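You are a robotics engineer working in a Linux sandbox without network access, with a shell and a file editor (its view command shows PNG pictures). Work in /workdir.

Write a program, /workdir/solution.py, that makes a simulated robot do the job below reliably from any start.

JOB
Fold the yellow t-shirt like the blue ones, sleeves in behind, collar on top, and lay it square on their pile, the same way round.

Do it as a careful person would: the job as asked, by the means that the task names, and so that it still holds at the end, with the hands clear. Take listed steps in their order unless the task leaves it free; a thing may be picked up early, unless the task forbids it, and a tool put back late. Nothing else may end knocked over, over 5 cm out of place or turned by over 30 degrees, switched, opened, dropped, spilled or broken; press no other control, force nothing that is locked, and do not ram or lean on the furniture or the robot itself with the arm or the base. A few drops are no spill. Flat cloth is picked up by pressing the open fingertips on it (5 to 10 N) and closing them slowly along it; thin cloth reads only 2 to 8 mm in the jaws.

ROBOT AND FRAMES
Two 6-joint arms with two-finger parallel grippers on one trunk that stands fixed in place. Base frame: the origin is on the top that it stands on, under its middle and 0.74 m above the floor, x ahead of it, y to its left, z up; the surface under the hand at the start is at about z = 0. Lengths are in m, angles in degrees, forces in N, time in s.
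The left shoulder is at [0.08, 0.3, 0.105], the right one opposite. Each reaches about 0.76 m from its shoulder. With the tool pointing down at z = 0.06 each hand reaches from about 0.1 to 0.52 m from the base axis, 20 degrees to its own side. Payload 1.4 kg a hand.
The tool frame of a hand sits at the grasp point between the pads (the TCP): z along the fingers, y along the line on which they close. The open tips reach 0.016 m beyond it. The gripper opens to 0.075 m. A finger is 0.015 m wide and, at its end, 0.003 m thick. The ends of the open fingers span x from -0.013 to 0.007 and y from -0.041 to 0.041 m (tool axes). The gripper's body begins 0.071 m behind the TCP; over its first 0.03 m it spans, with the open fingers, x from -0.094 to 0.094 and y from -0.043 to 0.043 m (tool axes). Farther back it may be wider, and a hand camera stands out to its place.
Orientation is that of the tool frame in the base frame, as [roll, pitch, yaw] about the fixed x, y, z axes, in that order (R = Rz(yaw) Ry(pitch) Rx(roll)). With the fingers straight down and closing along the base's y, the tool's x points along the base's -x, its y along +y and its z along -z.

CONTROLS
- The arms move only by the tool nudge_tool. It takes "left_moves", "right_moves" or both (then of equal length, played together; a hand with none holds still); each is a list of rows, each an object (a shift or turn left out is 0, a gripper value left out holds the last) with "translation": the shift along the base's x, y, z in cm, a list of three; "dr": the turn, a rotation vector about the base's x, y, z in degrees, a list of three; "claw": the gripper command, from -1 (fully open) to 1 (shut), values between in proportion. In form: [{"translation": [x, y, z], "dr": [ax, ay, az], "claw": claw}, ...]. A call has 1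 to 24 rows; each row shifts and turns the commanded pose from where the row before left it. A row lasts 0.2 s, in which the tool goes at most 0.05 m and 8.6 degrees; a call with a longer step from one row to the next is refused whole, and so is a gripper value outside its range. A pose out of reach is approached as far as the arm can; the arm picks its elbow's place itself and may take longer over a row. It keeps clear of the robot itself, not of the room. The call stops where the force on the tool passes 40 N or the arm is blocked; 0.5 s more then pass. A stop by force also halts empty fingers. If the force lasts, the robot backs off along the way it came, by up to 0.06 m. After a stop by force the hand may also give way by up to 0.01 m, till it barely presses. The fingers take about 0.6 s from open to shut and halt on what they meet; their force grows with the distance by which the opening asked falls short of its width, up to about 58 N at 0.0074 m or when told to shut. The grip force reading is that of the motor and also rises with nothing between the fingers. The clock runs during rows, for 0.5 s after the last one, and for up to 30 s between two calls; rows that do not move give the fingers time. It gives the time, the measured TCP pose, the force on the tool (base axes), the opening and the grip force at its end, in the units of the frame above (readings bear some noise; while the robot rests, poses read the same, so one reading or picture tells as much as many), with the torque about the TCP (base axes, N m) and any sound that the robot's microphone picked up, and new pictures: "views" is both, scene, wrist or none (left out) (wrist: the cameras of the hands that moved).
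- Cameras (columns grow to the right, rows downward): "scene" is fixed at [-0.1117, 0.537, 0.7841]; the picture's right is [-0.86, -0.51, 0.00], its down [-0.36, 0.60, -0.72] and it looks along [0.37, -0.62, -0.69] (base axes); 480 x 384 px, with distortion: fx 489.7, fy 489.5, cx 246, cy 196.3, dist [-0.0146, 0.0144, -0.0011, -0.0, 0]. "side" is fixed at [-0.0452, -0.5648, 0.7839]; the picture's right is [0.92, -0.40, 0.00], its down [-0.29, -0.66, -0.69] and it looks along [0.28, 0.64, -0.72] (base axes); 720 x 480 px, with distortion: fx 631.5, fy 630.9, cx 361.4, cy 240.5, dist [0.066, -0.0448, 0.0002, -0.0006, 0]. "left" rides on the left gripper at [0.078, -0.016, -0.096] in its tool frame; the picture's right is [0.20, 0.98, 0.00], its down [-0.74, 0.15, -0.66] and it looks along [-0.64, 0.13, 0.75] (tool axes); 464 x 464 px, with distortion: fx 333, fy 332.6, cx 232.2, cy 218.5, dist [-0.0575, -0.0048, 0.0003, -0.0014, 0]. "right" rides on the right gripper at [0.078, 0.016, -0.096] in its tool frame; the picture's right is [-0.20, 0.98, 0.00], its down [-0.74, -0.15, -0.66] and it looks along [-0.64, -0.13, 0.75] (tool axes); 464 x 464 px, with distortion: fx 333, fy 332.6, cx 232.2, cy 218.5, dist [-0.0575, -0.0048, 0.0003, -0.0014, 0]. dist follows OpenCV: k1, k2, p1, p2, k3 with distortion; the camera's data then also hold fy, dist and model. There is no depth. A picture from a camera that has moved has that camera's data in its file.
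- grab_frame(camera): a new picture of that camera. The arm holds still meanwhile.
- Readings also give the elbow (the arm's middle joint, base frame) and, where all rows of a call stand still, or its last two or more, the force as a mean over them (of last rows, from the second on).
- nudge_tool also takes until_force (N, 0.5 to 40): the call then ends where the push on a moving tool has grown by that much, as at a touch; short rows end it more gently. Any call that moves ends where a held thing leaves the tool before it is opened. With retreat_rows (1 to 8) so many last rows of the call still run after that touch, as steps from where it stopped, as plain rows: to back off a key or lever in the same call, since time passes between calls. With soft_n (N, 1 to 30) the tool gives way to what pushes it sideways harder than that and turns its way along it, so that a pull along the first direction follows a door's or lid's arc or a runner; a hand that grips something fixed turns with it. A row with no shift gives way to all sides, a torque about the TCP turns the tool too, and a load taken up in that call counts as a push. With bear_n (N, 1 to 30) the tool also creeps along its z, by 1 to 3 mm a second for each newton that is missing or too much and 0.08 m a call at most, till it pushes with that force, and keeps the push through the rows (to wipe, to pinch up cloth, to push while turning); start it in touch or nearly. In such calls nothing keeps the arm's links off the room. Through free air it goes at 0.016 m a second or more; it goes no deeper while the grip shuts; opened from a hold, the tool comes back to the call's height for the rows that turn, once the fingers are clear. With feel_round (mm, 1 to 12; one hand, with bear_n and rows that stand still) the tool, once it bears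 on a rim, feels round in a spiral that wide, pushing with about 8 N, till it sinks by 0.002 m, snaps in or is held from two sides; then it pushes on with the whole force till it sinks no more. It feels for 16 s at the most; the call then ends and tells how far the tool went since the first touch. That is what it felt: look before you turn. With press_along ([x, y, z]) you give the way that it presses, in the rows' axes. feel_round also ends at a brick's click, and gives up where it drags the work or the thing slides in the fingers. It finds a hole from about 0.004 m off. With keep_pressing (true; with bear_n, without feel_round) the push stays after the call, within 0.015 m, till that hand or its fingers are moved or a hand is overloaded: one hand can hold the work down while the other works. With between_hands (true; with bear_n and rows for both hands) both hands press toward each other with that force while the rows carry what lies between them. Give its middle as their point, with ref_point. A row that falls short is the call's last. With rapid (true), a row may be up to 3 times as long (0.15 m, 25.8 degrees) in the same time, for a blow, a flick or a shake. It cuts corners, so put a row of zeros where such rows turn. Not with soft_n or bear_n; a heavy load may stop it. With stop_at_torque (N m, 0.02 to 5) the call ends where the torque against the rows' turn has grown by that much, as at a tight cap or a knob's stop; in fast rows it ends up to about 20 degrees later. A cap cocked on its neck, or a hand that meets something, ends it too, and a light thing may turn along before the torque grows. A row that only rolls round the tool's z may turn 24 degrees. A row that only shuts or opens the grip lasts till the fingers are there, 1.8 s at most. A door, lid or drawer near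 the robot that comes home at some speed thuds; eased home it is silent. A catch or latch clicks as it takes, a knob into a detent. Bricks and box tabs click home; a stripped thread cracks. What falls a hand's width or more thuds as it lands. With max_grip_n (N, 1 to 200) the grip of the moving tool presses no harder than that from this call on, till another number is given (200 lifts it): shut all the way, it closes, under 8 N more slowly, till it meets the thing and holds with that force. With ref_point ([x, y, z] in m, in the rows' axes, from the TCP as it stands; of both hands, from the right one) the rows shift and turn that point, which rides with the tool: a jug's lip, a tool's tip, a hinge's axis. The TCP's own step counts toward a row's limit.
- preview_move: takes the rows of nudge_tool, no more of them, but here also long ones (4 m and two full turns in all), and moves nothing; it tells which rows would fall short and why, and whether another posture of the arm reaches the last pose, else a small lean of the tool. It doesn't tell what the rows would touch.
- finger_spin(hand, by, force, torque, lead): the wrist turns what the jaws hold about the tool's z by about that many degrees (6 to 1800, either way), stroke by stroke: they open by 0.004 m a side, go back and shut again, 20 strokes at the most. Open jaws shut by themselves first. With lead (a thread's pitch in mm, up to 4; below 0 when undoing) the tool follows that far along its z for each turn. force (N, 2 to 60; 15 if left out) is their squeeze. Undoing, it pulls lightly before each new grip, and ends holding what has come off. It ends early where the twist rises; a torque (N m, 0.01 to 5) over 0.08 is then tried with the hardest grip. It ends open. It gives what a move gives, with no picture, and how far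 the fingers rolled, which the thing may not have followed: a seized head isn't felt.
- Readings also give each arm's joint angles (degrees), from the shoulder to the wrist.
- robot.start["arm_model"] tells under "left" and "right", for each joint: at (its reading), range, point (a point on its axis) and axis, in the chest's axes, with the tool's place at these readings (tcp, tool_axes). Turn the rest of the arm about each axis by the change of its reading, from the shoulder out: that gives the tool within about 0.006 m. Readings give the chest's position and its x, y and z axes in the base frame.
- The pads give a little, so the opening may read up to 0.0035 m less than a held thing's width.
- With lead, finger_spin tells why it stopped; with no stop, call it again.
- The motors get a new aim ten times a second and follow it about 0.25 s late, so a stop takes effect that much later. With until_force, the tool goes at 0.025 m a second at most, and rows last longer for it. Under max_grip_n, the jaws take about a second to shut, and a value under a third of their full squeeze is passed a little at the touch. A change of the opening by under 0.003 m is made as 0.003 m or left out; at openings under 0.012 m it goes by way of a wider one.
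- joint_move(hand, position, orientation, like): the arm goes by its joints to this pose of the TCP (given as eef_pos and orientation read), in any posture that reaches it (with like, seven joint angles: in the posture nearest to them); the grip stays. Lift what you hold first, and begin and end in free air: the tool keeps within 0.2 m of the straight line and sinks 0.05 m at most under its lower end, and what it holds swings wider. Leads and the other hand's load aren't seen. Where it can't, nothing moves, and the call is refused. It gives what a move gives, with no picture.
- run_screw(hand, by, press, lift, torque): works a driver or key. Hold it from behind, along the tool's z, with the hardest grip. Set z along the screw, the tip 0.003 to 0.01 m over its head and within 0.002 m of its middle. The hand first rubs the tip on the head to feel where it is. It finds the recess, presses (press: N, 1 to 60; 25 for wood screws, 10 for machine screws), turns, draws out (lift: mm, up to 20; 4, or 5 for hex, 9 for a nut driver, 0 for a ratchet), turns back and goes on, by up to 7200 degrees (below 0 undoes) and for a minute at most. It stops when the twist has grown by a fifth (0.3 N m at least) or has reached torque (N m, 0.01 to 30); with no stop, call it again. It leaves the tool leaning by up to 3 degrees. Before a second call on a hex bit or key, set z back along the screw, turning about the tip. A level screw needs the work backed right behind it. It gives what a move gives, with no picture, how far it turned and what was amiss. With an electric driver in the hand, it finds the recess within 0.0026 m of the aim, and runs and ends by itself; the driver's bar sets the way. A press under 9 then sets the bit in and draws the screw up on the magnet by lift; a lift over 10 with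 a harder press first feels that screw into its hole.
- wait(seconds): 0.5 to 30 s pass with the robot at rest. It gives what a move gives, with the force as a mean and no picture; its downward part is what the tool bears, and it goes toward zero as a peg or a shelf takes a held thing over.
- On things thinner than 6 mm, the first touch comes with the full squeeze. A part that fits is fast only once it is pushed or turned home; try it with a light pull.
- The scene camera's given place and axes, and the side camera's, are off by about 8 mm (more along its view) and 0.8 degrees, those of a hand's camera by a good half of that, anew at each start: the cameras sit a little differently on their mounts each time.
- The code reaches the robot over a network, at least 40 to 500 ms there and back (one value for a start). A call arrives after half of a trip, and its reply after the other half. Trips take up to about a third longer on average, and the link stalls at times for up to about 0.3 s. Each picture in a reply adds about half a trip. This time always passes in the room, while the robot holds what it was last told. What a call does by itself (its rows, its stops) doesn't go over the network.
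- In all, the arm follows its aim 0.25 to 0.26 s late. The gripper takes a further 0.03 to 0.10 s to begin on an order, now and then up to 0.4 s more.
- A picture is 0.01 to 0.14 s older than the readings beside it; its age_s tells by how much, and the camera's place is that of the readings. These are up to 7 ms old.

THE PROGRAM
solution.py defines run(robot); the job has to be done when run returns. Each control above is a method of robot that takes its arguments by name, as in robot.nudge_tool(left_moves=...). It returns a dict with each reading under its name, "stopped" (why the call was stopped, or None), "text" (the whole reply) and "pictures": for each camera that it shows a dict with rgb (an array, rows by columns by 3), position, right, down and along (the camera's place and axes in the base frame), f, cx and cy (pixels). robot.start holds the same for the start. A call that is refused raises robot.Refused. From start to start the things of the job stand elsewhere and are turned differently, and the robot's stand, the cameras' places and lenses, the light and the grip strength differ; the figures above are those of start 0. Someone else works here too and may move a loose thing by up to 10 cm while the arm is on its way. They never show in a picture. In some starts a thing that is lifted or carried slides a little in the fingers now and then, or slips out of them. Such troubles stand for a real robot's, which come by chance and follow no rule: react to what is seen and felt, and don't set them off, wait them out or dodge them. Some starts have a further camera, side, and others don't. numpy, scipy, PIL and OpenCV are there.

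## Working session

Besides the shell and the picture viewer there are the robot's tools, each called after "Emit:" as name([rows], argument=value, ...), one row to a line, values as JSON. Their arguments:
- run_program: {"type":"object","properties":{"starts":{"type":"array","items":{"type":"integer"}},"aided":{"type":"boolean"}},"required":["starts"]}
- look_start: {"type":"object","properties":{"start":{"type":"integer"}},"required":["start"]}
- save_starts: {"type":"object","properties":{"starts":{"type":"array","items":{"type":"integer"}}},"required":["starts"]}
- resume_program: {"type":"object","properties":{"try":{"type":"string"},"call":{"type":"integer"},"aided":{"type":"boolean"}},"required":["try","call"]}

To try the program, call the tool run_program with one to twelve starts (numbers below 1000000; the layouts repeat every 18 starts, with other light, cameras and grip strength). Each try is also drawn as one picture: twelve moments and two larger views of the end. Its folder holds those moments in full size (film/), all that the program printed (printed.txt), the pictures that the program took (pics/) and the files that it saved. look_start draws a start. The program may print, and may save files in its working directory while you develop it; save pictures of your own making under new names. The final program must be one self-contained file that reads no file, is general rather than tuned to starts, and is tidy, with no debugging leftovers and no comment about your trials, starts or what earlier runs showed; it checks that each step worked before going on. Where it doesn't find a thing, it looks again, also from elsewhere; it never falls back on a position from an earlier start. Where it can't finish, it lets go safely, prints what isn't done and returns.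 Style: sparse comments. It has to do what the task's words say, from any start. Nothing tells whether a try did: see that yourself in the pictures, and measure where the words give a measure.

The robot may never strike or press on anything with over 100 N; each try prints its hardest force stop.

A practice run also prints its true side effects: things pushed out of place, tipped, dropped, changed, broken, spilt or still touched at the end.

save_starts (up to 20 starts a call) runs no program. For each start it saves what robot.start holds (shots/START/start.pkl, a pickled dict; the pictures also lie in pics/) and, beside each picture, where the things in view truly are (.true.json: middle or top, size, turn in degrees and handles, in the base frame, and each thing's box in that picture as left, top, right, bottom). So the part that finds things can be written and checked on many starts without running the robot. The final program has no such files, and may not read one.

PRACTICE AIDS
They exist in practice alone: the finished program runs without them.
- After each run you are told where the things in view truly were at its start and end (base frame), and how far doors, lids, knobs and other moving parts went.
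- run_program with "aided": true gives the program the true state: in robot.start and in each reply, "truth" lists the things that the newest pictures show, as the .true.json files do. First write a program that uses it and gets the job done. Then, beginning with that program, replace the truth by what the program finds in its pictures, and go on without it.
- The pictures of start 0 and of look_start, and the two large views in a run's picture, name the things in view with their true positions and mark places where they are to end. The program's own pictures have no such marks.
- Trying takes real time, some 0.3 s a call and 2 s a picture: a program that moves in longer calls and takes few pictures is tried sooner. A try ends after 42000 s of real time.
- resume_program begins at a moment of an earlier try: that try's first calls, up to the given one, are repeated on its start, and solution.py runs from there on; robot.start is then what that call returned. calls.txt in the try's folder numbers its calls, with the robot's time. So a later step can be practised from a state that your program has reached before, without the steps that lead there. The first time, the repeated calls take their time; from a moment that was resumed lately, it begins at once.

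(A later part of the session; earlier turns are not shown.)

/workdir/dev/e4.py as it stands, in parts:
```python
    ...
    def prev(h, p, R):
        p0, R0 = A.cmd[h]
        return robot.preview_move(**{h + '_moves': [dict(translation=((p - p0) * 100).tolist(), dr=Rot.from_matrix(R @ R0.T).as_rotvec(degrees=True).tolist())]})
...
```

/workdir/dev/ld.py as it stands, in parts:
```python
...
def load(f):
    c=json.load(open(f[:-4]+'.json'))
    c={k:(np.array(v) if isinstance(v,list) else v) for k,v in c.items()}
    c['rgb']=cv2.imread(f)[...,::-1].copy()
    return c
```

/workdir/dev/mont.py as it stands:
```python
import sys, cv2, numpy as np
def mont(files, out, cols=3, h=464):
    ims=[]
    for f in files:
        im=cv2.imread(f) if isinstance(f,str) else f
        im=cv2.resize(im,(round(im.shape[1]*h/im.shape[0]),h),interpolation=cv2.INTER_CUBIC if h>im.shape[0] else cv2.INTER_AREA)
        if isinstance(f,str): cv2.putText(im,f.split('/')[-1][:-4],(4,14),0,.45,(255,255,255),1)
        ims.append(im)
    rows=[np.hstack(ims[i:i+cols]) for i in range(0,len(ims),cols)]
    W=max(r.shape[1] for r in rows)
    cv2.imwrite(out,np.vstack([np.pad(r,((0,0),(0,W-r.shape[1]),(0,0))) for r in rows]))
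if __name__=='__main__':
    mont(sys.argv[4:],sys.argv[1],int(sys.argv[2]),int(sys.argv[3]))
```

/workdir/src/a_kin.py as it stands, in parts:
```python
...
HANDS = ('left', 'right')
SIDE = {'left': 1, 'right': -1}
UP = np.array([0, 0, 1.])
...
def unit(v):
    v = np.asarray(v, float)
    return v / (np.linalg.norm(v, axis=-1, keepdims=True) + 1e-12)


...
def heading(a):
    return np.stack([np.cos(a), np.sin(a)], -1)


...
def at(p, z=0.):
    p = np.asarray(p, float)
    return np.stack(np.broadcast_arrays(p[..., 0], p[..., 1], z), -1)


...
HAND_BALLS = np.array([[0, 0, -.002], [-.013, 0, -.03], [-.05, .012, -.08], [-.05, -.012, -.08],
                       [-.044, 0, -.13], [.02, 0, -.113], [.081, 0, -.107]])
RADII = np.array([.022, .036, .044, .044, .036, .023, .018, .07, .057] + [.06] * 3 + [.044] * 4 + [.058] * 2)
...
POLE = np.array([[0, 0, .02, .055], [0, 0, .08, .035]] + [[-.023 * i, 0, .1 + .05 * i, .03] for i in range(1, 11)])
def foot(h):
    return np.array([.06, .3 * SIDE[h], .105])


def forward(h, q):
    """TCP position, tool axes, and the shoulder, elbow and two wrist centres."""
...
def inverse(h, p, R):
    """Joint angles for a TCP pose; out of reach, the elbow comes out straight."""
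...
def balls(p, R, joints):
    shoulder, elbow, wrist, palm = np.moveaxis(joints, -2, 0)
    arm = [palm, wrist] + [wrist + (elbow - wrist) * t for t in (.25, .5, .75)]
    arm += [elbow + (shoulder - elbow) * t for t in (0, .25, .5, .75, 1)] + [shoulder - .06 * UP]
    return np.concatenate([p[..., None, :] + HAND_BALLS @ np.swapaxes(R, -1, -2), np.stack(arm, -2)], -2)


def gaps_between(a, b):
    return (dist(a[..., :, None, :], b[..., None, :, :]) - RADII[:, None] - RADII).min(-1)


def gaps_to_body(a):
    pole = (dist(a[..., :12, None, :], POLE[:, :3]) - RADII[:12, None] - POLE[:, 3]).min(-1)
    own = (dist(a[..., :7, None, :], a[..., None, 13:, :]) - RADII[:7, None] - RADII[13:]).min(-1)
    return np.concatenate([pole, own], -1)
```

```bash
cd /workdir; cat dev/x1.py; cat dev/devlog.py dev/use.py dev/sheet.py mk2.sh
```

```text
def silhouette(rig, views):
    z = rig.ground(GRID) + .005
    maps = [colours(v, z) for v in views]
    seen = sum(m[3] for m in maps)
    yellow = np.min([np.where(m[3], np.maximum(m[0], (m[2] < 3.1) * 1.), 9) for m in maps], 0)
    votes = sum((m[0] > .24) & m[3] for m in maps)
    mask = (yellow > .24) & (votes > 0) & morph(rig.table, cv2.MORPH_DILATE, .06)
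    mask = largest(morph(morph(mask, cv2.MORPH_OPEN, .002), cv2.MORPH_CLOSE, .004))
    return ndimage.binary_fill_holes(mask), seen


def observe(rig, region):
    views = rig.look(region)
    mask, seen = silhouette(rig, views)
    views += rig.look(morph(mask, cv2.MORPH_DILATE, .05) if mask.sum() > 500 else region, views)
    return silhouette(rig, views)[0], views


def floor_cost(rig):
    stand = (dist(GRID, 0) < .065) | (abs(GRID[..., 0] - .06) < .055) & (abs(abs(GRID[..., 1]) - .3) < .11)
    far = np.minimum(*(dist(GRID, foot(h)[:2]) for h in HANDS))
    return blur(hinge(.01 - depth_in(rig.table)) * 600 + 40 * (stand | morph(rig.clutter, cv2.MORPH_DILATE, .03)) + 10 * rig.ground(GRID, .015) / Pile.HEIGHT + 200 * hinge(far - .52), 5)


def candidates():
    x, y, a = np.meshgrid(np.arange(.06, .6, .02), np.arange(-.44, .45, .02), np.radians(np.arange(0, 360, 10)))
    return np.c_[x.ravel(), y.ravel()], heading(a.ravel())


def lay_place(rig, hands, span, length, width, side=None, later=(), middle=None):
    """Middle of the held edge, its direction (right to left), and the direction the cloth trails in."""
    O, U = candidates()
    field = floor_cost(rig)
    best = []
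    for s in (side,) if side else (1, -1):
        V = s * across(U)
        foot_print = np.array(list(product(np.linspace(-.5, .5, 6) * width, np.linspace(.02, 1, 7) * length)))
        cost = sample(field, O[:, None] + foot_print[:, :1] * U[:, None] + foot_print[:, 1:] * V[:, None]).mean(1)
        ends = {h: O + SIDE[h] * U * span / 2 for h in hands}
        for h, p in ends.items():
            r = dist(p + V * (length + .05), foot(h)[:2])
            cost += reach_cost(h, p) + (hinge(r - .58) / .03) ** 2 + (hinge(.24 - r) / .03) ** 2 + (hinge(.06 - (p + V * (length + .05))[:, 0]) / .03) ** 2
        if len(hands) == 2:
            cost += crossing_cost(*ends.values()) + crossing_cost(*(p + V * length for p in ends.values()))
        for group in later:
            P = [O + a * U + b * V for a, b in group]
            cost += np.minimum(*(reach_cost('left', l) + reach_cost('right', r) + crossing_cost(l, r) for l, r in (P, P[::-1])))
        cost += 1.5 * dist(O + V * length / 2, (.27, 0))
        i = cost.argmin()
        best.append((cost[i], O[i], U[i], V[i]))
    return min(best, key=lambda b: b[0])


def turned(v, a):
    return heading(angle(v) + a)


def handle(rig, grasps, path, opening=.04, spread=False, pace=.04):
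    """Pinches the cloth, carries it through the path and lets go."""
    keys = {}
    for h, (p, jaws) in grasps.items():
        z, (end, last) = rig.ground(p), path[-1][h]
        keys[h] = [key(at(p, z + .1), jaws), key(at(p, z + .025), jaws, True), key(at(p, z - .01), jaws, True), key(at(p, z + .05), jaws)]
        keys[h] += [key(*stop[h]) for stop in path[:-1]]
        keys[h] += [key(end, last, True), key(at(end, rig.ground(end) - .003), last, True), key(at(end, end[2] + .04), last), key(at(end, end[2] + .12), last)]
    Q, cost = rig.solve(keys)
    miss = max(dist(tips(Q)[:, HANDS.index(h)] + rig.shift(h), np.array(k)[:, :3]).max() for h, k in keys.items())
    log('handle', {h: (p, np.degrees(angle(j)).round()) for h, (p, j) in grasps.items()}, 'cost %.0f clear %.3f miss %.3f' % (cost, clearance(Q), miss))
    ready, shut = ([c if h in grasps else OPEN for h in HANDS] for c in (1 - 2 * opening / .075, SHUT))
    press = Q[2] + (Q[1] - Q[2]) * .06
    steps = rig.route(Q[0], ready) + [(Q[1], None, .04, 1), (press, None, .015, 1)]
    ok = rig.play(steps)
    ok = ok and rig.play([(Q[2], shut, .01, 5), (press, None, .01, 2), (Q[3], None, .02, 1)], views='wrist')
    held = ok and all(rig.reply[h + '_opening'] > .0008 for h in grasps)
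    if held:
        ok = rig.play([(q, None, pace, 1) for q in Q[4:-4]] + [(Q[-4], None, .02, 1)] + [(Q[-3], None, .01, 2)] * spread
                      + [(Q[-3] + .05 * (Q[-4] - Q[-3]) if spread else Q[-4] + .03 * (Q[-3] - Q[-4]), ready, .01, 4), (Q[-2], None, .02, 1), (Q[-1], None, .04, 1)])
    if not (held and ok):
        log('FAILED', ok, held)
        q = rig.posture()
        rig.play([(q, [OPEN, OPEN], .02, 2)])
        now = rig.fingertips()
        keys = {h: np.array([key(now[h] + .08 * UP) if h in grasps else key(now[h])]) for h in HANDS}
        rig.play([(refine(q[None], keys, rig.ground, (q, None))[0][0], None, .03, 1)])
    return held and ok


def lay_path(grasps, inward, span, length, O, U, V, ground):
    """Lifts the cloth clear, and draws it down onto the table."""
    P = {h: g[0] for h, g in grasps.items()}
    mid = np.mean(list(P.values()), 0)
    half = (P['left'] - P['right']) / 2 if len(P) == 2 else 1e-6 * U
    top = length + .025
    start = O + V * (length + .05)
    swing = wrap(angle(U) - angle(half))
    twist = {}
    for h in P:
        if len(P) == 2:
            goal = unit(V - SIDE[h] * U)
            twist[h] = swing + np.clip(wrap(angle(goal) - angle(inward[h]) - swing, np.pi), -.8, .8)
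        else:
            twist[h] = wrap(angle(V) - angle(inward[h]), np.pi)
    path = []

    def add(m, z, t):
        arm = heading(angle(half) + swing * t) * (dist(half, 0) * (1 - t) + span / 2 * t)
        path.append({h: (at(m + SIDE[h] * arm, max(z, ground(m + SIDE[h] * arm, .03) + .01)), turned(grasps[h][1], twist[h] * t)) for h in P})
    for t in np.linspace(0, 1, 6)[1:]:
        add(mid + (start - mid) * t ** 1.5, .05 + (top - .05) * min(1, 1.25 * t), t)
    for t in np.linspace(0, 1, 6)[1:]:
        add(start + (O + .045 * V - start) * t, top + (.035 - top) * t, 1)
    add(O, .01, 1)
    return path


def tip_at(mask, p):
    edge = GRID[mask & ~morph(mask, cv2.MORPH_ERODE, .002)]
    p = edge[dist(edge, p).argmin()]
    return p, unit(GRID[mask & (dist(GRID, p) < .05)].mean(0) - p)


def run(robot):
    rig = Rig(Spy(robot))
    above, others = rig.survey()
    rig.pile = Pile(above, rig.table)
    if not rig.pile.whole:
        above += rig.look(morph(rig.pile.mask, cv2.MORPH_DILATE, .12), above)
        rig.pile = Pile(above, rig.table)
    dump('survey', rig, above + others)
    mask, _ = silhouette(rig, above)
    radial, spread = START // 18 % 2, START // 36 % 2

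    def grasp(p, d):
        return (p + d * .01, d) if radial else (p + d * .018, across(d))

    O = V = None
    for step in range(6):
        t = true_shirt(rig)
        pts = GRID[mask]
        if step == 0:
            edge = GRID[mask & ~morph(mask, cv2.MORPH_ERODE, .002)]
            sharp = sample(blur(mask, 10), edge) + 5 * rig.ground(edge, .05) + .05 * np.minimum(*(reach_cost(h, edge) for h in HANDS))
            picks = [edge[sharp.argmin()]]
        elif step == 1:
            picks = [pts[(pts @ V).argmax()]]
        elif step == 2:
            picks = [pts[(pts @ V).argmax()], pts[(pts @ V).argmin()]]
        else:
            C = np.array(t['own_corners'])[:, :2]
            picks = C[2:] if step == 4 else C[:2]
        ends = [tip_at(mask, p) for p in picks]
        if step > 2:
            ends = [e if dist(e[0], p) < .025 else (p, unit(pts.mean(0) - p)) for e, p in zip(ends, picks)]
        G = [grasp(*e) for e in ends]
        if len(G) == 1:
            hands = [min(HANDS, key=lambda h: reach_cost(h, *G[0]) + dist(G[0][0], foot(h)[:2]))]
        else:
            hands = min((HANDS, HANDS[::-1]), key=lambda hs: sum(reach_cost(h, *g) for h, g in zip(hs, G)) + crossing_cost(G[hs.index('left')][0], G[hs.index('right')][0]))
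        grasps = {h: G[hands.index(h)] for h in HANDS if h in hands}
        inward = {h: e[1] for h, e in zip(hands, ends)}
        apart = dist(G[0][0], G[-1][0])
        span, length, width, later = [(0, .42, .16, [((0, 0), (0, .38))]), (0, .44, .18, [((0, 0), (0, .43))]), (min(apart + .015, .43), .27, .36, []),
                                      (.26, .39, .32, [((-.2, .32), (.2, .32))]), (.385, .35, .32, [((-.14, .33), (.14, .33))]), (.26, .39, .32, [((-.2, .32), (.2, .32))])][step]
        cost, O, U, V = lay_place(rig, list(grasps), span, length, width, later=later)
        log('STEP', step, 'place %.1f' % cost, O, U, V, 'apart %.3f' % apart)
        ok = handle(rig, grasps, lay_path(grasps, inward, span, length, O, U, V, rig.ground), spread=spread)
        mask, views = observe(rig, dist(GRID, O + V * length / 2 if ok else pts.mean(0)) < .28)
        t = true_shirt(rig)
        log('AREA %.3f' % (mask.sum() * CELL ** 2), t and t['lies_open'])
        dump('step%d' % step, rig, views, grasps=grasps, place=(O, U, V), ok=ok)


import os, pickle, time
LOG = open('log.txt', 'w', buffering=1)
START = int(os.getcwd().split('start')[-1].split('_')[0]) if 'start' in os.getcwd() else 0
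np.set_printoptions(suppress=True, linewidth=190, precision=3)
T0 = time.time()


def log(*a):
    print(*a, file=LOG)


def true_shirt(rig):
    return next((t for t in rig.reply.get('truth', []) if 'yellow' in t['name']), None)


def dump(name, rig, views, **more):
    vs = [dict(v.__dict__, rgb=cv2.imencode('.png', v.rgb)[1], open=np.packbits(v.open)) for v in views]
    pickle.dump(dict(views=vs, truth=true_shirt(rig), errors=rig.errors, table=np.packbits(rig.table), commanded=rig.commanded,
                     pile=rig.pile and (rig.pile.middle, rig.pile.way, rig.pile.size), **more), open(name + '.pkl', 'wb'))


class Spy:
    def __init__(s, robot):
        s.robot, s.start, s.Refused = robot, robot.start, robot.Refused

    def __getattr__(s, name):
        def call(**kw):
            t = time.time()
            r = getattr(s.robot, name)(**kw)
            if name == 'nudge_tool':
                log('  %4.0f +%3.0fs t=%.1f n=%d' % (t - T0, time.time() - t, r['clock'], len(kw.get('left_moves') or kw.get('right_moves'))),
                    *['%s %s F%s op %.4f %.0f' % (h[0], np.array(r[h + '_eef_pos']), np.round(r[h + '_wrist_force']).astype(int), r[h + '_opening'], r[h + '_grip_force']) for h in HANDS],
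                    r['stopped'] or '', *[l[:200] for l in r['text'].split('\n') if 'reach' in l or 'sound' in l])
            return r
        return call
import glob,sys,pickle,json,time,os
for f in sorted(glob.glob('/workdir/src/[a-y]*.py')): exec(compile(open(f).read(),f,'exec'))
sys.path.insert(0,'/workdir/dev')
from mont import mont
np.set_printoptions(suppress=True,linewidth=190,precision=3)
def show(im): return np.ascontiguousarray(im[::-1,::-1,::-1])
def px(p): return (np.array(GRID.shape[1::-1])-1-cells(p)[...,::-1]).round().astype(np.int32)
def edge(im,mask,col):
    cv2.drawContours(im,cv2.findContours(np.ascontiguousarray(mask[::-1,::-1]).astype(np.uint8),cv2.RETR_LIST,cv2.CHAIN_APPROX_NONE)[0],-1,col,1)
def truth(s):
    T={}
    for c in ('side','scene','left','right'):
        try:
            for t in json.load(open(f'/workdir/shots/{s}/pics/000_{c}.true.json'))['things']: T[(t['name'],tuple(t['centre']))]=t
        except Exception: pass
    return list(T.values())
def true_pile(s): return max([t for t in truth(s) if 'blue' in t['name']],key=lambda t:t['centre'][2])
def undump(f):
    d=pickle.load(open(f,'rb')); V=[]
    for x in d['views']:
        v=View.__new__(View); v.__dict__.update(x); v.rgb=cv2.imdecode(x['rgb'],1); v.open=np.unpackbits(x['open'])[:v.rgb[...,0].size].reshape(v.rgb.shape[:2]); V.append(v)
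    rig=Rig.__new__(Rig); rig.errors=d['errors']; rig.table=np.unpackbits(d['table'])[:GRID[...,0].size].reshape(GRID.shape[:2])>0
    rig.pile=Pile.__new__(Pile); rig.pile.middle,rig.pile.way,rig.pile.size=d['pile']
    return rig,V,d
def fused(V,z):
    o=[v.overhead(z) for v in V]; w=[(cv2.distanceTransform(m.astype(np.uint8),2,3).clip(0,8)*(-unit(at(GRID)-v.eye)[...,2])**12)[...,None]**2 for (a,m),v in zip(o,V)]
    g=[110/np.median(a[m][:,1]) for a,m in o]
    return np.clip(sum(a*k*x for (a,m),k,x in zip(o,w,g))/(sum(w)+1e-12),0,255).astype(np.uint8)
def crop(im,c,r=.29):
    x,y=px(np.array(c)); n=int(r/CELL); im=np.pad(im,((n,n),(n,n),(0,0))); return np.ascontiguousarray(im[y:y+2*n,x:x+2*n])
def mark(im,t):
    if t:
        for p,col in zip(t['own_corners']+[t['neck']],[(0,0,255),(0,0,255),(255,0,0),(255,0,0),(0,160,0)]): cv2.circle(im,tuple(px(np.array(p)).tolist()),3,col,-1)
exec(open('/workdir/dev/use.py').read())
run=sys.argv[1]; ims=[]; rows=[]
for s in sys.argv[3:]:
    fs=sorted(glob.glob(f'/workdir/runs/{run}_start{s}/step*.pkl'),key=os.path.getmtime); rows.append([])
    for f in fs:
        rig,V,d=undump(f); im=show(fused(V,rig.ground(GRID)+.008)); mark(im,d['truth'])
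        c=d['truth']['centre'] if d['truth'] else d.get('centre',(.3,0))
        im=crop(im,c[:2],.27); cv2.putText(im,'%s %s %s'%(s,f.split('step')[-1][:-4],'' if d.get('ok',1) else 'FAIL'),(3,14),0,.5,(255,255,255),1); rows[-1].append(im)
n=max(map(len,rows)); mont([x for r in rows for x in r+[0*r[0]]*(n-len(r))],'/workdir/v/a.png',n,int(sys.argv[2]))
#!/bin/sh
cd /workdir; if [ $# -gt 0 ]; then cat src/[a-y]*.py dev/devlog.py "$@" > solution.py; else cat src/*.py > solution.py; fi; python3 -m py_compile solution.py
```

```bash
cd /workdir; cat dev/c10.py dev/x2.py dev/fake2.py; ls runs/009_start1 runs/008_start10; ls v | head -50
```

```text
import sys,pickle,glob
exec(open('/workdir/src/a_kin.py').read())
np.set_printoptions(suppress=True,linewidth=190,precision=3)
Y=[];A=[];B=[]
for f in glob.glob('/workdir/runs/*/prev.pkl'):
    for l,r,g,t in pickle.load(open(f,'rb')):
        if 'every' in t: y=0
        elif 'no clear' in t and 'other arm' in t: y=1
        elif 'no clear' in t and 'body' in t: y=2
        else: continue
        Y.append(y); A.append(inverse('left',*g)); B.append(inverse('right',*r))
Y=np.array(Y); FA=forward('left',np.array(A)); FB=forward('right',np.array(B))
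H0,R0,P0=HAND_BALLS.copy(),RADII.copy(),POLE.copy()
def G(x,m=slice(None)):
    global HAND_BALLS,RADII,POLE
    HAND_BALLS=H0.copy(); HAND_BALLS[:,0]+=x[[0,1,2,2,3,4,5]]; HAND_BALLS[:,2]+=x[[6,7,8,8,9,10,11]]; HAND_BALLS[2,1]+=x[12]; HAND_BALLS[3,1]-=x[12]
    RADII=R0+x[[13,14,15,15,16,17,18,19,20,21,21,21,22,22,22,22,23,23]]
    POLE=P0.copy(); POLE[:2,3]+=x[24:26]; POLE[2:,3]+=x[26]; POLE[2:,0]+=x[27]*np.arange(1,11)/5
    a=balls(*[v[m] for v in FA]); b=balls(*[v[m] for v in FB]); return gaps_between(a,b),gaps_to_body(a)
g=np.minimum(*[v.min(1) for v in G(np.zeros(28))]); m=abs(g-.01)<.045
def res(x):
    g=np.minimum(*[v.min(1) for v in G(x,m)]); return np.r_[np.sqrt(2*np.logaddexp(0,np.where(Y[m]>0,g,-g)/.003)),x/.012]
x=least_squares(res,np.zeros(28),diff_step=None,x_scale=.01,max_nfev=40).x
g1,g2=G(x); print(HAND_BALLS,RADII,POLE[[0,1,2,-1]])
g=np.minimum(g1.min(1),g2.min(1))
for lo in np.arange(-.03,.04,.01): k=(g>lo)&(g<=lo+.01); print('%.2f'%lo,[int((Y[k]==j).sum()) for j in range(3)])
print(np.bincount(g2[Y==2].argmin(1)))


def run(robot):
    log(time.ctime())
    rig = Rig(robot)
    rng = np.random.default_rng(START)
    home = np.tile([10, 0, 85, 80, 90, 0.], 2)
    rig.play(rig.route(home, [-.07, -.07]))
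    out = []

    def rand(h, p):
        for _ in range(30):
            R = tool_axes(rng.uniform(0, 6.3, 1), rng.normal(0, .35, 1), np.abs(rng.normal(0, .25 + 2 * p[2], 1)), unit(at(p[:2] - foot(h)[:2])))[0]
            q = inverse(h, p, R)
            if slack(q).min() > 7:
                return q
    t0 = time.time()
    while time.time() - t0 < 150:
        mode = rng.choice(3, p=[.6, .25, .15])
        z = rng.choice([.03, .03, .08, .2])
        if mode == 0:
            c = np.array([rng.uniform(.12, .52), rng.uniform(-.3, .3), z]); d = at(heading(rng.normal(np.pi / 2, .8))) * rng.uniform(.03, .15)
            A, B = c + d, c - d
        else:
            B = np.array([.35, -.35, .15])
            A = at(foot('left')[:2] + heading(rng.uniform(-1.6, .6)) * rng.uniform(.08, .16), z) if mode == 1 else at(heading(rng.uniform(-.5, 1.6)) * rng.uniform(.03, .14), z)
        qa, qb = rand('left', A), rand('right', B)
        if qa is None or qb is None:
            continue
        goal = np.r_[qa, qb]
        if clearance(goal) > -.005:
            continue
        ts = np.linspace(0, 1, 120)
        Q = rig.commanded + (goal - rig.commanded) * ts[:, None]
        a, b = (balls(*forward(h, Q[:, 6 * i:6 * i + 6])) for i, h in enumerate(HANDS))
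        g = np.minimum(gaps_between(a, b).min(1), gaps_to_body(a).min(1))
        i = np.argmax(g < .04)
        j = np.argmax(g < -.025) or 119
        if i < 50 or j - i < 4:
            continue
        ts = np.r_[np.linspace(0, ts[i], 7), np.linspace(ts[i], ts[j], 19)[1:]]
        Q = rig.commanded + (goal - rig.commanded) * ts[:, None]
        moves = {}
        for k, h in enumerate(HANDS):
            p, R, _ = forward(h, Q[:, 6 * k:6 * k + 6])
            moves[h + '_moves'] = [dict(translation=((p[n + 1] - p[n]) * 100).tolist(), dr=Rot.from_matrix(R[n + 1] @ R[n].T).as_rotvec(degrees=True).tolist()) for n in range(24)]
        try:
            r = robot.preview_move(**moves)
        except robot.Refused as e:
            continue
        out.append((Q, r['text'], mode))
    pickle.dump(out, open('prev2.pkl', 'wb'))
    log(len(out), time.ctime(), list(r))
"""Stand-in that renders a calibrated table mosaic, to catch crashes before a slow try."""
import sys,os,pickle,json,time,numpy as np
st=int(sys.argv[1]); os.makedirs(f'/tmp/f_start{st}',exist_ok=True); os.chdir(f'/tmp/f_start{st}')
exec(compile(open('/workdir/solution.py').read(),'/workdir/solution.py','exec'))
L=st%18
def truth(s):
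    T={}
    for c in ('side','scene'):
        for t in json.load(open(f'/workdir/shots/{s}/pics/000_{c}.true.json'))['things']: T[(t['name'],tuple(t['centre']))]=t
    return list(T.values())
class Fake:
    class Refused(Exception): pass
    def __init__(s):
        s.start=pickle.load(open(f'/workdir/shots/{L}/start.pkl','rb')); s.st=dict(s.start); s.T=truth(L)
        rng=np.random.default_rng(0); n=blur(rng.normal(size=GRID.shape[:2]),2.5)*.8
        s.tex=np.clip(np.array([200,150,95.])*np.exp(n)[...,None],0,255).astype(np.uint8); s.tex[(GRID[...,0]>.62)|(abs(GRID[...,1])>.42)]=(120,115,110)
        p=max([t for t in s.T if 'blue' in t['name']],key=lambda t:t['centre'][2]); w=heading(np.radians(p['yaw']+90)); d=GRID-p['centre'][:2]
        s.tex[(abs(d@w)<.1)&(abs(d@across(w))<.09)]=(90,115,160); s.tex[(abs(dist(d,w*.09)-.05)<.004)&(d@w<.1)]=(50,65,100)
        s.y=dict(next(t for t in s.T if 'yellow' in t['name'])); s.shape=dist(GRID,s.y['centre'][:2])<.09
        s.cam={h:s.start['pictures'][h] for h in HANDS}; s.pose={h:forward(h,np.delete(s.start[h+'_joint angles'],2))[:2] for h in HANDS}; s.p0=dict(s.pose); s.claw={h:-1 for h in HANDS}; s.trail=[]
        s.start=s.reply(list(s.start['pictures']))
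    def reply(s,cams):
        r=dict(s.st,stopped=None,text='',pictures={},truth=[s.y])
        for h in HANDS:
            p,R=s.pose[h]; r[h+'_joint angles']=np.insert(inverse(h,p,R),2,0).tolist(); r[h+'_eef_pos']=p.tolist(); r[h+'_opening']=max(.003,(1-s.claw[h])*.0375)
        tex=s.tex.copy(); tex[s.shape]=(190,145,42)
        for c in cams:
            pic=dict(s.st['pictures'][c],dist=np.zeros(5))
            if c in HANDS:
                (p,R),(p0,R0)=s.pose[c],s.p0[c]; pic['position']=p+R@R0.T@(np.array(pic['position'])-p0)
                for k in ('right','down','along'): pic[k]=R@R0.T@pic[k]
            v,u=np.indices(pic['rgb'].shape[:2]); d=np.stack([(u-pic['cx'])/pic['f'],(v-pic['cy'])/pic['fy'],0*u+1],-1)@np.array([pic[k] for k in('right','down','along')])
            P=cells(pic['position']-d*pic['position'][2]/np.minimum(d[...,2:],-.01)).astype(np.float32); pic['rgb']=cv2.remap(tex,P[...,1],P[...,0],1); r['pictures'][c]=pic
        return r
    def nudge_tool(s,views='none',**kw):
        n=len(kw.get('left_moves') or kw['right_moves']); assert n<=24
        for i in range(n):
            was=[h for h in HANDS if s.claw[h]>.9]
            for h in HANDS:
                if h+'_moves' not in kw: continue
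                r=kw[h+'_moves'][i]; d=np.array(r['translation'])/100; w=np.array(r['dr']); assert dist(d,0)<=.05 and dist(w,0)<=8.6
                p,R=s.pose[h]; s.pose[h]=p+d,Rot.from_rotvec(w,degrees=True).as_matrix()@R; s.claw[h]=r['claw']
            q=np.concatenate([inverse(h,*s.pose[h]) for h in HANDS])
            if clearance(q)<.005: print('FAKE tight',s.st['clock'],clearance(q).round(3),q.round())
            if was: s.trail.append(np.mean([s.pose[h][0] for h in was],0))
            if was and all(s.claw[h]<=.9 for h in was): s.dropped(was); s.trail=[]
        s.st['clock']+=.2*n+.9
        return s.reply(HANDS if views!='none' else [])
    def dropped(s,was):
        o=s.trail[-1][:2]; v=unit(s.trail[-12][:2]-o); u=across(v); d=GRID-o; w=.05+dist(s.pose[was[0]][0],s.pose[was[-1]][0])/2
        s.shape=(d@v>0)&(d@v<.38)&(abs(d@u)<w-.02); s.y['own_corners']=[at(o+a*u+b*v).tolist() for a,b in((-.14,0),(.14,0),(-.2,.32),(.2,.32))]
    def grab_frame(s,camera): return s.reply([camera])
t=time.time(); f=Fake(); run(f); print('START',st,'clock',f.st['clock'],'cpu',time.time()-t)
runs/008_start10:
calls.txt
film
film.png
log.txt
pics
printed.txt
solution.py
step0.pkl
step1.pkl
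step2.pkl
step3.pkl
step4.pkl
step5.pkl
survey.pkl

runs/009_start1:
calls.txt
film
film.png
log.txt
pics
prev2.pkl
printed.txt
solution.py
a.png
scene_a.png
scene_b.png
side_a.png
side_b.png
```

```bash
cd /workdir; cat > dev/c11.py <<'E'
import sys,pickle,glob,re,collections
exec(open('/workdir/src/a_kin.py').read())
np.set_printoptions(suppress=True,linewidth=190,precision=3)
S=[];cnt=collections.Counter()
for f in sorted(glob.glob('/workdir/runs/*/prev2.pkl')):
    for Q,t,mode in pickle.load(open(f,'rb')):
        cnt[re.sub(r'[-\d.]+','#',t)[:260]]+=1
        S.append((Q,t,mode))
for k,v in cnt.most_common(14): print(v,repr(k))
print(len(S)); print(S[0][1])
E
python3 dev/c11.py
```

```text
430 'every row is in reach'
80 "left hand would fall short: row #, #, # (row #: the arm would meet the robot's body; short by # m and # degrees; no clear posture reaches the last pose from here; it does with the tool turned by [#, #, #] degrees about the base axes)"
68 "left hand would fall short: row #, #, #, # (row #: the arm would meet the robot's body; short by # m and # degrees; no clear posture reaches the last pose from here; it does with the tool turned by [#, #, #] degrees about the base axes)"
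66 "left hand would fall short: row #, #, #, #, # (row #: the arm would meet the robot's body; short by # m and # degrees; no clear posture reaches the last pose from here; it does with the tool turned by [#, #, #] degrees about the base axes)"
61 "left hand would fall short: row #, #, #, #, #, # (row #: the arm would meet the robot's body; short by # m and # degrees; no clear posture reaches the last pose from here; it does with the tool turned by [#, #, #] degrees about the base axes)"
61 "left hand would fall short: row #, #, #, #, #, #, # (row #: the arm would meet the robot's body; short by # m and # degrees; no clear posture reaches the last pose from here; it does with the tool turned by [#, #, #] degrees about the base axes)"
49 "left hand would fall short: row #, #, #, #, #, #, #, # (row #: the arm would meet the robot's body; short by # m and # degrees; no clear posture reaches the last pose from here; it does with the tool turned by [#, #, #] degrees about the base axes)"
41 "left hand would fall short: row #, # (row #: the arm would meet the robot's body; short by # m and # degrees; no clear posture reaches the last pose from here; it does with the tool turned by [#, #, #] degrees about the base axes)"
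34 "left hand would fall short: row #, #, #, #, #, #, #, #, # (row #: the arm would meet the robot's body; short by # m and # degrees; no clear posture reaches the last pose from here)"
34 "left hand would fall short: row #, #, #, #, #, #, #, # (row #: the arm would meet the robot's body; short by # m and # degrees; no clear posture reaches the last pose from here)"
31 "left hand would fall short: row # (row #: the arm would meet the robot's body; short by # m and # degrees; no clear posture reaches the last pose from here; it does with the tool turned by [#, #, #] degrees about the base axes)"
30 "left hand would fall short: row #, #, #, #, #, #, #, #, # (row #: the arm would meet the robot's body; short by # m and # degrees; no clear posture reaches the last pose from here; it does with the tool turned by [#, #, #] degrees about the base axes)"
29 "left hand would fall short: row #, #, #, #, #, #, #, #, #, # (row #: the arm would meet the robot's body; short by # m and # degrees; no clear posture reaches the last pose from here; it does with the tool turned by [#, #, #] degrees about the base axes)"
28 'left hand would fall short: row # (row #: the arm would meet the other arm; short by # m and # degrees; another posture of the arm reaches the last pose)'
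1443
left hand would fall short: row 20 (row 20: the arm would meet the other arm; short by 0.007 m and 1.0 degrees; another posture of the arm reaches the last pose)
```

```bash
cd /workdir; cat > dev/c11.py <<'E'
import sys,pickle,glob,re,collections
exec(open('/workdir/src/a_kin.py').read())
np.set_printoptions(suppress=True,linewidth=190,precision=3)
Qs=[];Y=[];M=[];cnt=collections.Counter()
for f in sorted(glob.glob('/workdir/runs/*/prev2.pkl')):
    for Q,t,mode in pickle.load(open(f,'rb')):
        if 'every' in t:
            for k in (12,18,24): Qs.append(Q[k]);Y.append(0);M.append(mode)
            cnt[mode,'ok']+=1; continue
        F=re.findall(r'(\w+) hand would fall short: row (\d+)[^(]*\(row (\d+): ([^;]*);',t)
        h,n,_,why=min(F,key=lambda f:int(f[1])); n=int(n); cnt[mode,h,why,len(F)]+=1
        if 'meet' not in why: continue
        Qs.append(Q[n]);Y.append(1 if 'other' in why else 2 if h=='left' else 3);M.append(mode)
        if n>1: Qs.append(Q[n-1]);Y.append(0);M.append(mode)
Qs=np.array(Qs);Y=np.array(Y);M=np.array(M)
if __name__=='__main__':
  for k,v in sorted(cnt.items(),key=str): print(v,k)
  a,b=(balls(*forward(h,Qs[:,6*i:6*i+6])) for i,h in enumerate(HANDS))
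  g1=gaps_between(a,b).min(1); ga=gaps_to_body(a); gb=gaps_to_body(b)
  for m in range(3):
    for y,g in ((1,g1),(2,ga.min(1)),(3,gb.min(1))):
        k=(M==m)&(Y==y)
        if k.any(): print(m,y,k.sum(),np.percentile(g[k],[0,5,25,50,75,95,100]))
    k=(M==m)&(Y==0); print(m,0,k.sum(),np.percentile(np.minimum(g1,np.minimum(ga.min(1),gb.min(1)))[k],[0,5,25,50,75,95,100]))
  for m in range(3): print(np.bincount(ga[(Y==2)&(M==m)].argmin(1),minlength=19))
E
python3 dev/c11.py
```

```text
74 (0, 'left', "the arm would meet the robot's body", 1)
5 (0, 'left', "the arm would meet the robot's body", 2)
99 (0, 'left', 'the arm would meet the other arm', 1)
4 (0, 'left', 'the arm would meet the other arm', 2)
343 (0, 'ok')
25 (0, 'right', "the arm would meet the robot's body", 1)
16 (0, 'right', "the arm would meet the robot's body", 2)
73 (0, 'right', 'the arm would meet the other arm', 1)
6 (0, 'right', 'the arm would meet the other arm', 2)
485 (1, 'left', "the arm would meet the robot's body", 1)
70 (1, 'ok')
226 (2, 'left', "the arm would meet the robot's body", 1)
17 (2, 'ok')
0 1 182 [-0.028 -0.023 -0.013 -0.004  0.005  0.019  0.029]
0 2 79 [-0.028 -0.022 -0.015 -0.007  0.001  0.011  0.041]
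0 3 41 [-0.046 -0.039 -0.021 -0.013 -0.006  0.002  0.007]
0 0 1331 [-0.031 -0.027 -0.014 -0.005  0.013  0.02   0.052]
1 2 485 [-0.026 -0.022 -0.014 -0.006  0.001  0.01   0.028]
1 0 695 [-0.027 -0.02  -0.01  -0.002  0.007  0.02   0.03 ]
2 2 226 [-0.027 -0.02  -0.008 -0.002  0.002  0.006  0.014]
2 0 277 [-0.029 -0.017 -0.006  0.001  0.006  0.016  0.028]
[ 0  0  3  0  0  0  2  4  0  0  1  0  1 16  5  8  0  3 36]
[  0   0   0   0   0   0   0   2   0   0   0   0   0 113  75  70   1  15 209]
[49 21 14 75  0  0 23 43  0  0  0  0  0  0  0  0  0  0  1]
```

```bash
cd /workdir; cat > dev/c12.py <<'E'
__name__='x'
exec(open('/workdir/dev/c11.py').read())
# add old data
for f in glob.glob('/workdir/runs/*/prev.pkl'):
    for l,r,g,t in pickle.load(open(f,'rb')):
        if 'every' in t: y=0
        elif 'no clear' in t and 'other arm' in t: y=1
        elif 'no clear' in t and 'body' in t: y=2
        else: continue
        Qs=np.vstack([Qs,np.r_[inverse('left',*g),inverse('right',*r)]]); Y=np.r_[Y,y]; M=np.r_[M,3]
a,b=(balls(*forward(h,Qs[:,6*i:6*i+6])) for i,h in enumerate(HANDS))
g=np.minimum(gaps_between(a,b).min(1),np.minimum(gaps_to_body(a).min(1),gaps_to_body(b).min(1)))
k=(abs(g)<.05); Qs,Y,M=Qs[k],Y[k],M[k]; print(len(Y))
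# frames: 0 hand, 1 palm link, 2 forearm, 3 upper arm, 4 turret, 5 fixed base
def frames(h,q):
    p,R,J=forward(h,q); s=SIDE[h]; out=at(heading(-s*np.radians(q[:,0]))); left=np.cross(UP,out)*s
    sh,el,wr,pa=np.moveaxis(J,1,0)
    def F(z): z=unit(z); return np.stack([np.cross(left*s,z),left,z],-1)
    Rs=[R*[1,s,1],F(pa-wr),F(wr-el),F(el-sh),F(0*out+UP),np.tile(np.diag([1,s,1.]),(len(q),1,1))]
    return np.stack([p,wr,el,sh,0*p+foot(h),0*p+foot(h)],1),np.stack(Rs,1)
FA,FB=frames('left',Qs[:,:6]),frames('right',Qs[:,6:])
init=[(0,*c,r) for c,r in zip(HAND_BALLS,RADII)]+[(0,0,.02,-.03,.02),(0,0,-.02,-.03,.02),(0,-.06,0,-.07,.035),(0,.05,0,-.085,.025)]
nh=len(init)
init+=[(1,0,0,.074,.06),(1,0,0,0,.055)]+[(2,0,0,.252*t,.055) for t in (.8,.6,.4,.2)]+[(3,0,0,.264*t,.045) for t in (1,.8,.6,.4,.2)]+[(3,0,0,0,.055),(4,0,0,-.05,.055),(5,0,0,-.09,.05)]
init=np.array(init); fr=init[:,0].astype(int); n=len(init); P0=POLE.copy()
x0=np.r_[init[:,1:].ravel(),P0.ravel()]
own=np.nonzero(fr>=3)[0]; mov=np.nonzero(fr<=2)[0]; hand=np.nonzero(fr==0)[0]
def model(x,grad=False,T=.002):
    B=x[:4*n].reshape(n,4); P=x[4*n:].reshape(-1,4); N=len(Y)
    C=[F[0][:,fr]+np.einsum('nkij,kj->nki',F[1][:,fr],B[:,:3]) for F in (FA,FB)]
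    C=np.concatenate(C+[np.broadcast_to(P[:,:3],(N,len(P),3))],1); r=np.r_[B[:,3],B[:,3],P[:,3]]
    D=C[:,I]-C[:,Jx]; d=np.sqrt((D**2).sum(-1)); G=d-r[I]-r[Jx]
    G=np.where(OK,G,1); m=G.min(1)
    if not grad: return m
    W=np.exp((m[:,None]-G)/T); S=W.sum(1); W/=S[:,None]; g=(W*G).sum(1)
    z=np.where(Y>0,g,-g)/.003; w=np.where(Y>0,1.5,1.); L=(w*np.logaddexp(0,z)).sum(); dg=w/(1+np.exp(-z))*np.where(Y>0,1,-1)/.003
    W=W*(1+(g[:,None]-G)/T)*dg[:,None]; U=D/d[...,None]*W[...,None]
    dC=np.einsum('npi,pk->nki',U,INC,optimize=True); dr=-W.sum(0)@abs(INC)
    dB=sum(np.einsum('nki,nkij->kj',dC[:,s*n:s*n+n],F[1][:,fr]) for s,F in enumerate((FA,FB)))
    gr=np.r_[np.c_[dB,dr[:n]+dr[n:2*n]].ravel(),np.c_[dC[:,2*n:].sum(0),dr[2*n:]].ravel()]
    return L+((x-x0)**2/sd**2).sum()/2, gr+(x-x0)/sd**2
pairs=[(i,n+j,1) for i in mov for j in mov]+[(s*n+i,2*n+j,2+s) for s in (0,1) for i in mov for j in range(8)]+[(s*n+i,s*n+j,2+s) for s in (0,1) for i in range(nh+1) for j in own[1:]]
I,Jx,K=np.array(pairs).T; INC=np.zeros((len(I),2*n+len(P0))); INC[np.arange(len(I)),I]=1; INC[np.arange(len(I)),Jx]=-1
OK=(Y[:,None]==0)|(K==Y[:,None])
sd=np.full(len(x0),.012); 
r=minimize(lambda u:(lambda v:(v[0],v[1]*.01))(model(x0+u*.01,True)),0*x0,jac=True,method='L-BFGS-B',options=dict(maxiter=150)); x=x0+r.x*.01; print(r.fun)
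np.save('/tmp/x.npy',x); print(np.c_[fr,x[:4*n].reshape(n,4)]); print(x[4*n:].reshape(-1,4)[:8]); g=model(x)
for m in range(4):
    for y in range(4):
        k=(M==m)&(Y==y)
        if k.any(): print(m,y,k.sum(),np.percentile(g[k],[0,2,10,50,90,98,100]))
E
time python3 dev/c12.py
```

```text
3692
2948.4050723296887
[[ 0.    -0.007 -0.005 -0.001  0.019]
 [ 0.    -0.015  0.003 -0.04   0.01 ]
 [ 0.    -0.084  0.029 -0.075  0.009]
 [ 0.    -0.085 -0.032 -0.069  0.007]
 [ 0.    -0.045  0.    -0.13   0.027]
 [ 0.     0.041 -0.012 -0.109  0.003]
 [ 0.     0.084 -0.017 -0.116  0.007]
 [ 0.    -0.01   0.032 -0.06   0.008]
 [ 0.    -0.008 -0.031 -0.066  0.01 ]
 [ 0.    -0.044  0.011 -0.085  0.004]
 [ 0.     0.036 -0.015 -0.08  -0.004]
 [ 1.    -0.086  0.003  0.099  0.02 ]
 [ 1.     0.004  0.01   0.003  0.057]
 [ 2.     0.001  0.014  0.204  0.04 ]
 [ 2.     0.012  0.001  0.157  0.045]
 [ 2.    -0.002  0.008  0.1    0.048]
 [ 2.     0.031 -0.001  0.042  0.058]
 [ 3.     0.     0.     0.264  0.045]
 [ 3.     0.    -0.     0.211  0.045]
 [ 3.     0.     0.     0.158  0.045]
 [ 3.     0.002  0.     0.097  0.046]
 [ 3.    -0.004  0.006  0.042  0.062]
 [ 3.    -0.     0.001 -0.003  0.059]
 [ 4.    -0.    -0.001 -0.05   0.054]
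 [ 5.     0.     0.    -0.09   0.05 ]]
[[-0.01  -0.002  0.03   0.068]
 [-0.012 -0.001  0.086  0.049]
 [-0.018  0.003  0.152  0.029]
 [-0.039 -0.009  0.213  0.035]
 [-0.067 -0.001  0.244  0.038]
 [-0.092  0.001  0.3    0.03 ]
 [-0.116 -0.     0.35   0.029]
 [-0.138 -0.     0.4    0.03 ]]
0 0 1330 [-0.049 -0.015 -0.004  0.011  0.035  0.05   0.081]
0 1 182 [-0.016 -0.011 -0.006  0.003  0.018  0.029  0.038]
0 2 79 [-0.012 -0.011 -0.007 -0.003  0.003  0.011  0.034]
0 3 41 [-0.031 -0.026 -0.022 -0.006 -0.     0.004  0.013]
1 0 695 [-0.01  -0.006 -0.003  0.002  0.022  0.036  0.047]
1 2 485 [-0.026 -0.01  -0.007 -0.003  0.002  0.013  0.024]
2 0 277 [-0.017 -0.008 -0.003  0.001  0.015  0.037  0.048]
2 2 226 [-0.022 -0.017 -0.007 -0.003  0.002  0.005  0.01 ]
3 0 235 [-0.005 -0.002  0.006  0.029  0.052  0.059  0.073]
3 1 90 [-0.067 -0.049 -0.032 -0.008  0.006  0.031  0.086]
3 2 52 [-0.046 -0.044 -0.033 -0.013  0.001  0.006  0.007]
real	0m33.261s
user	0m47.340s
sys	0m5.366s
```

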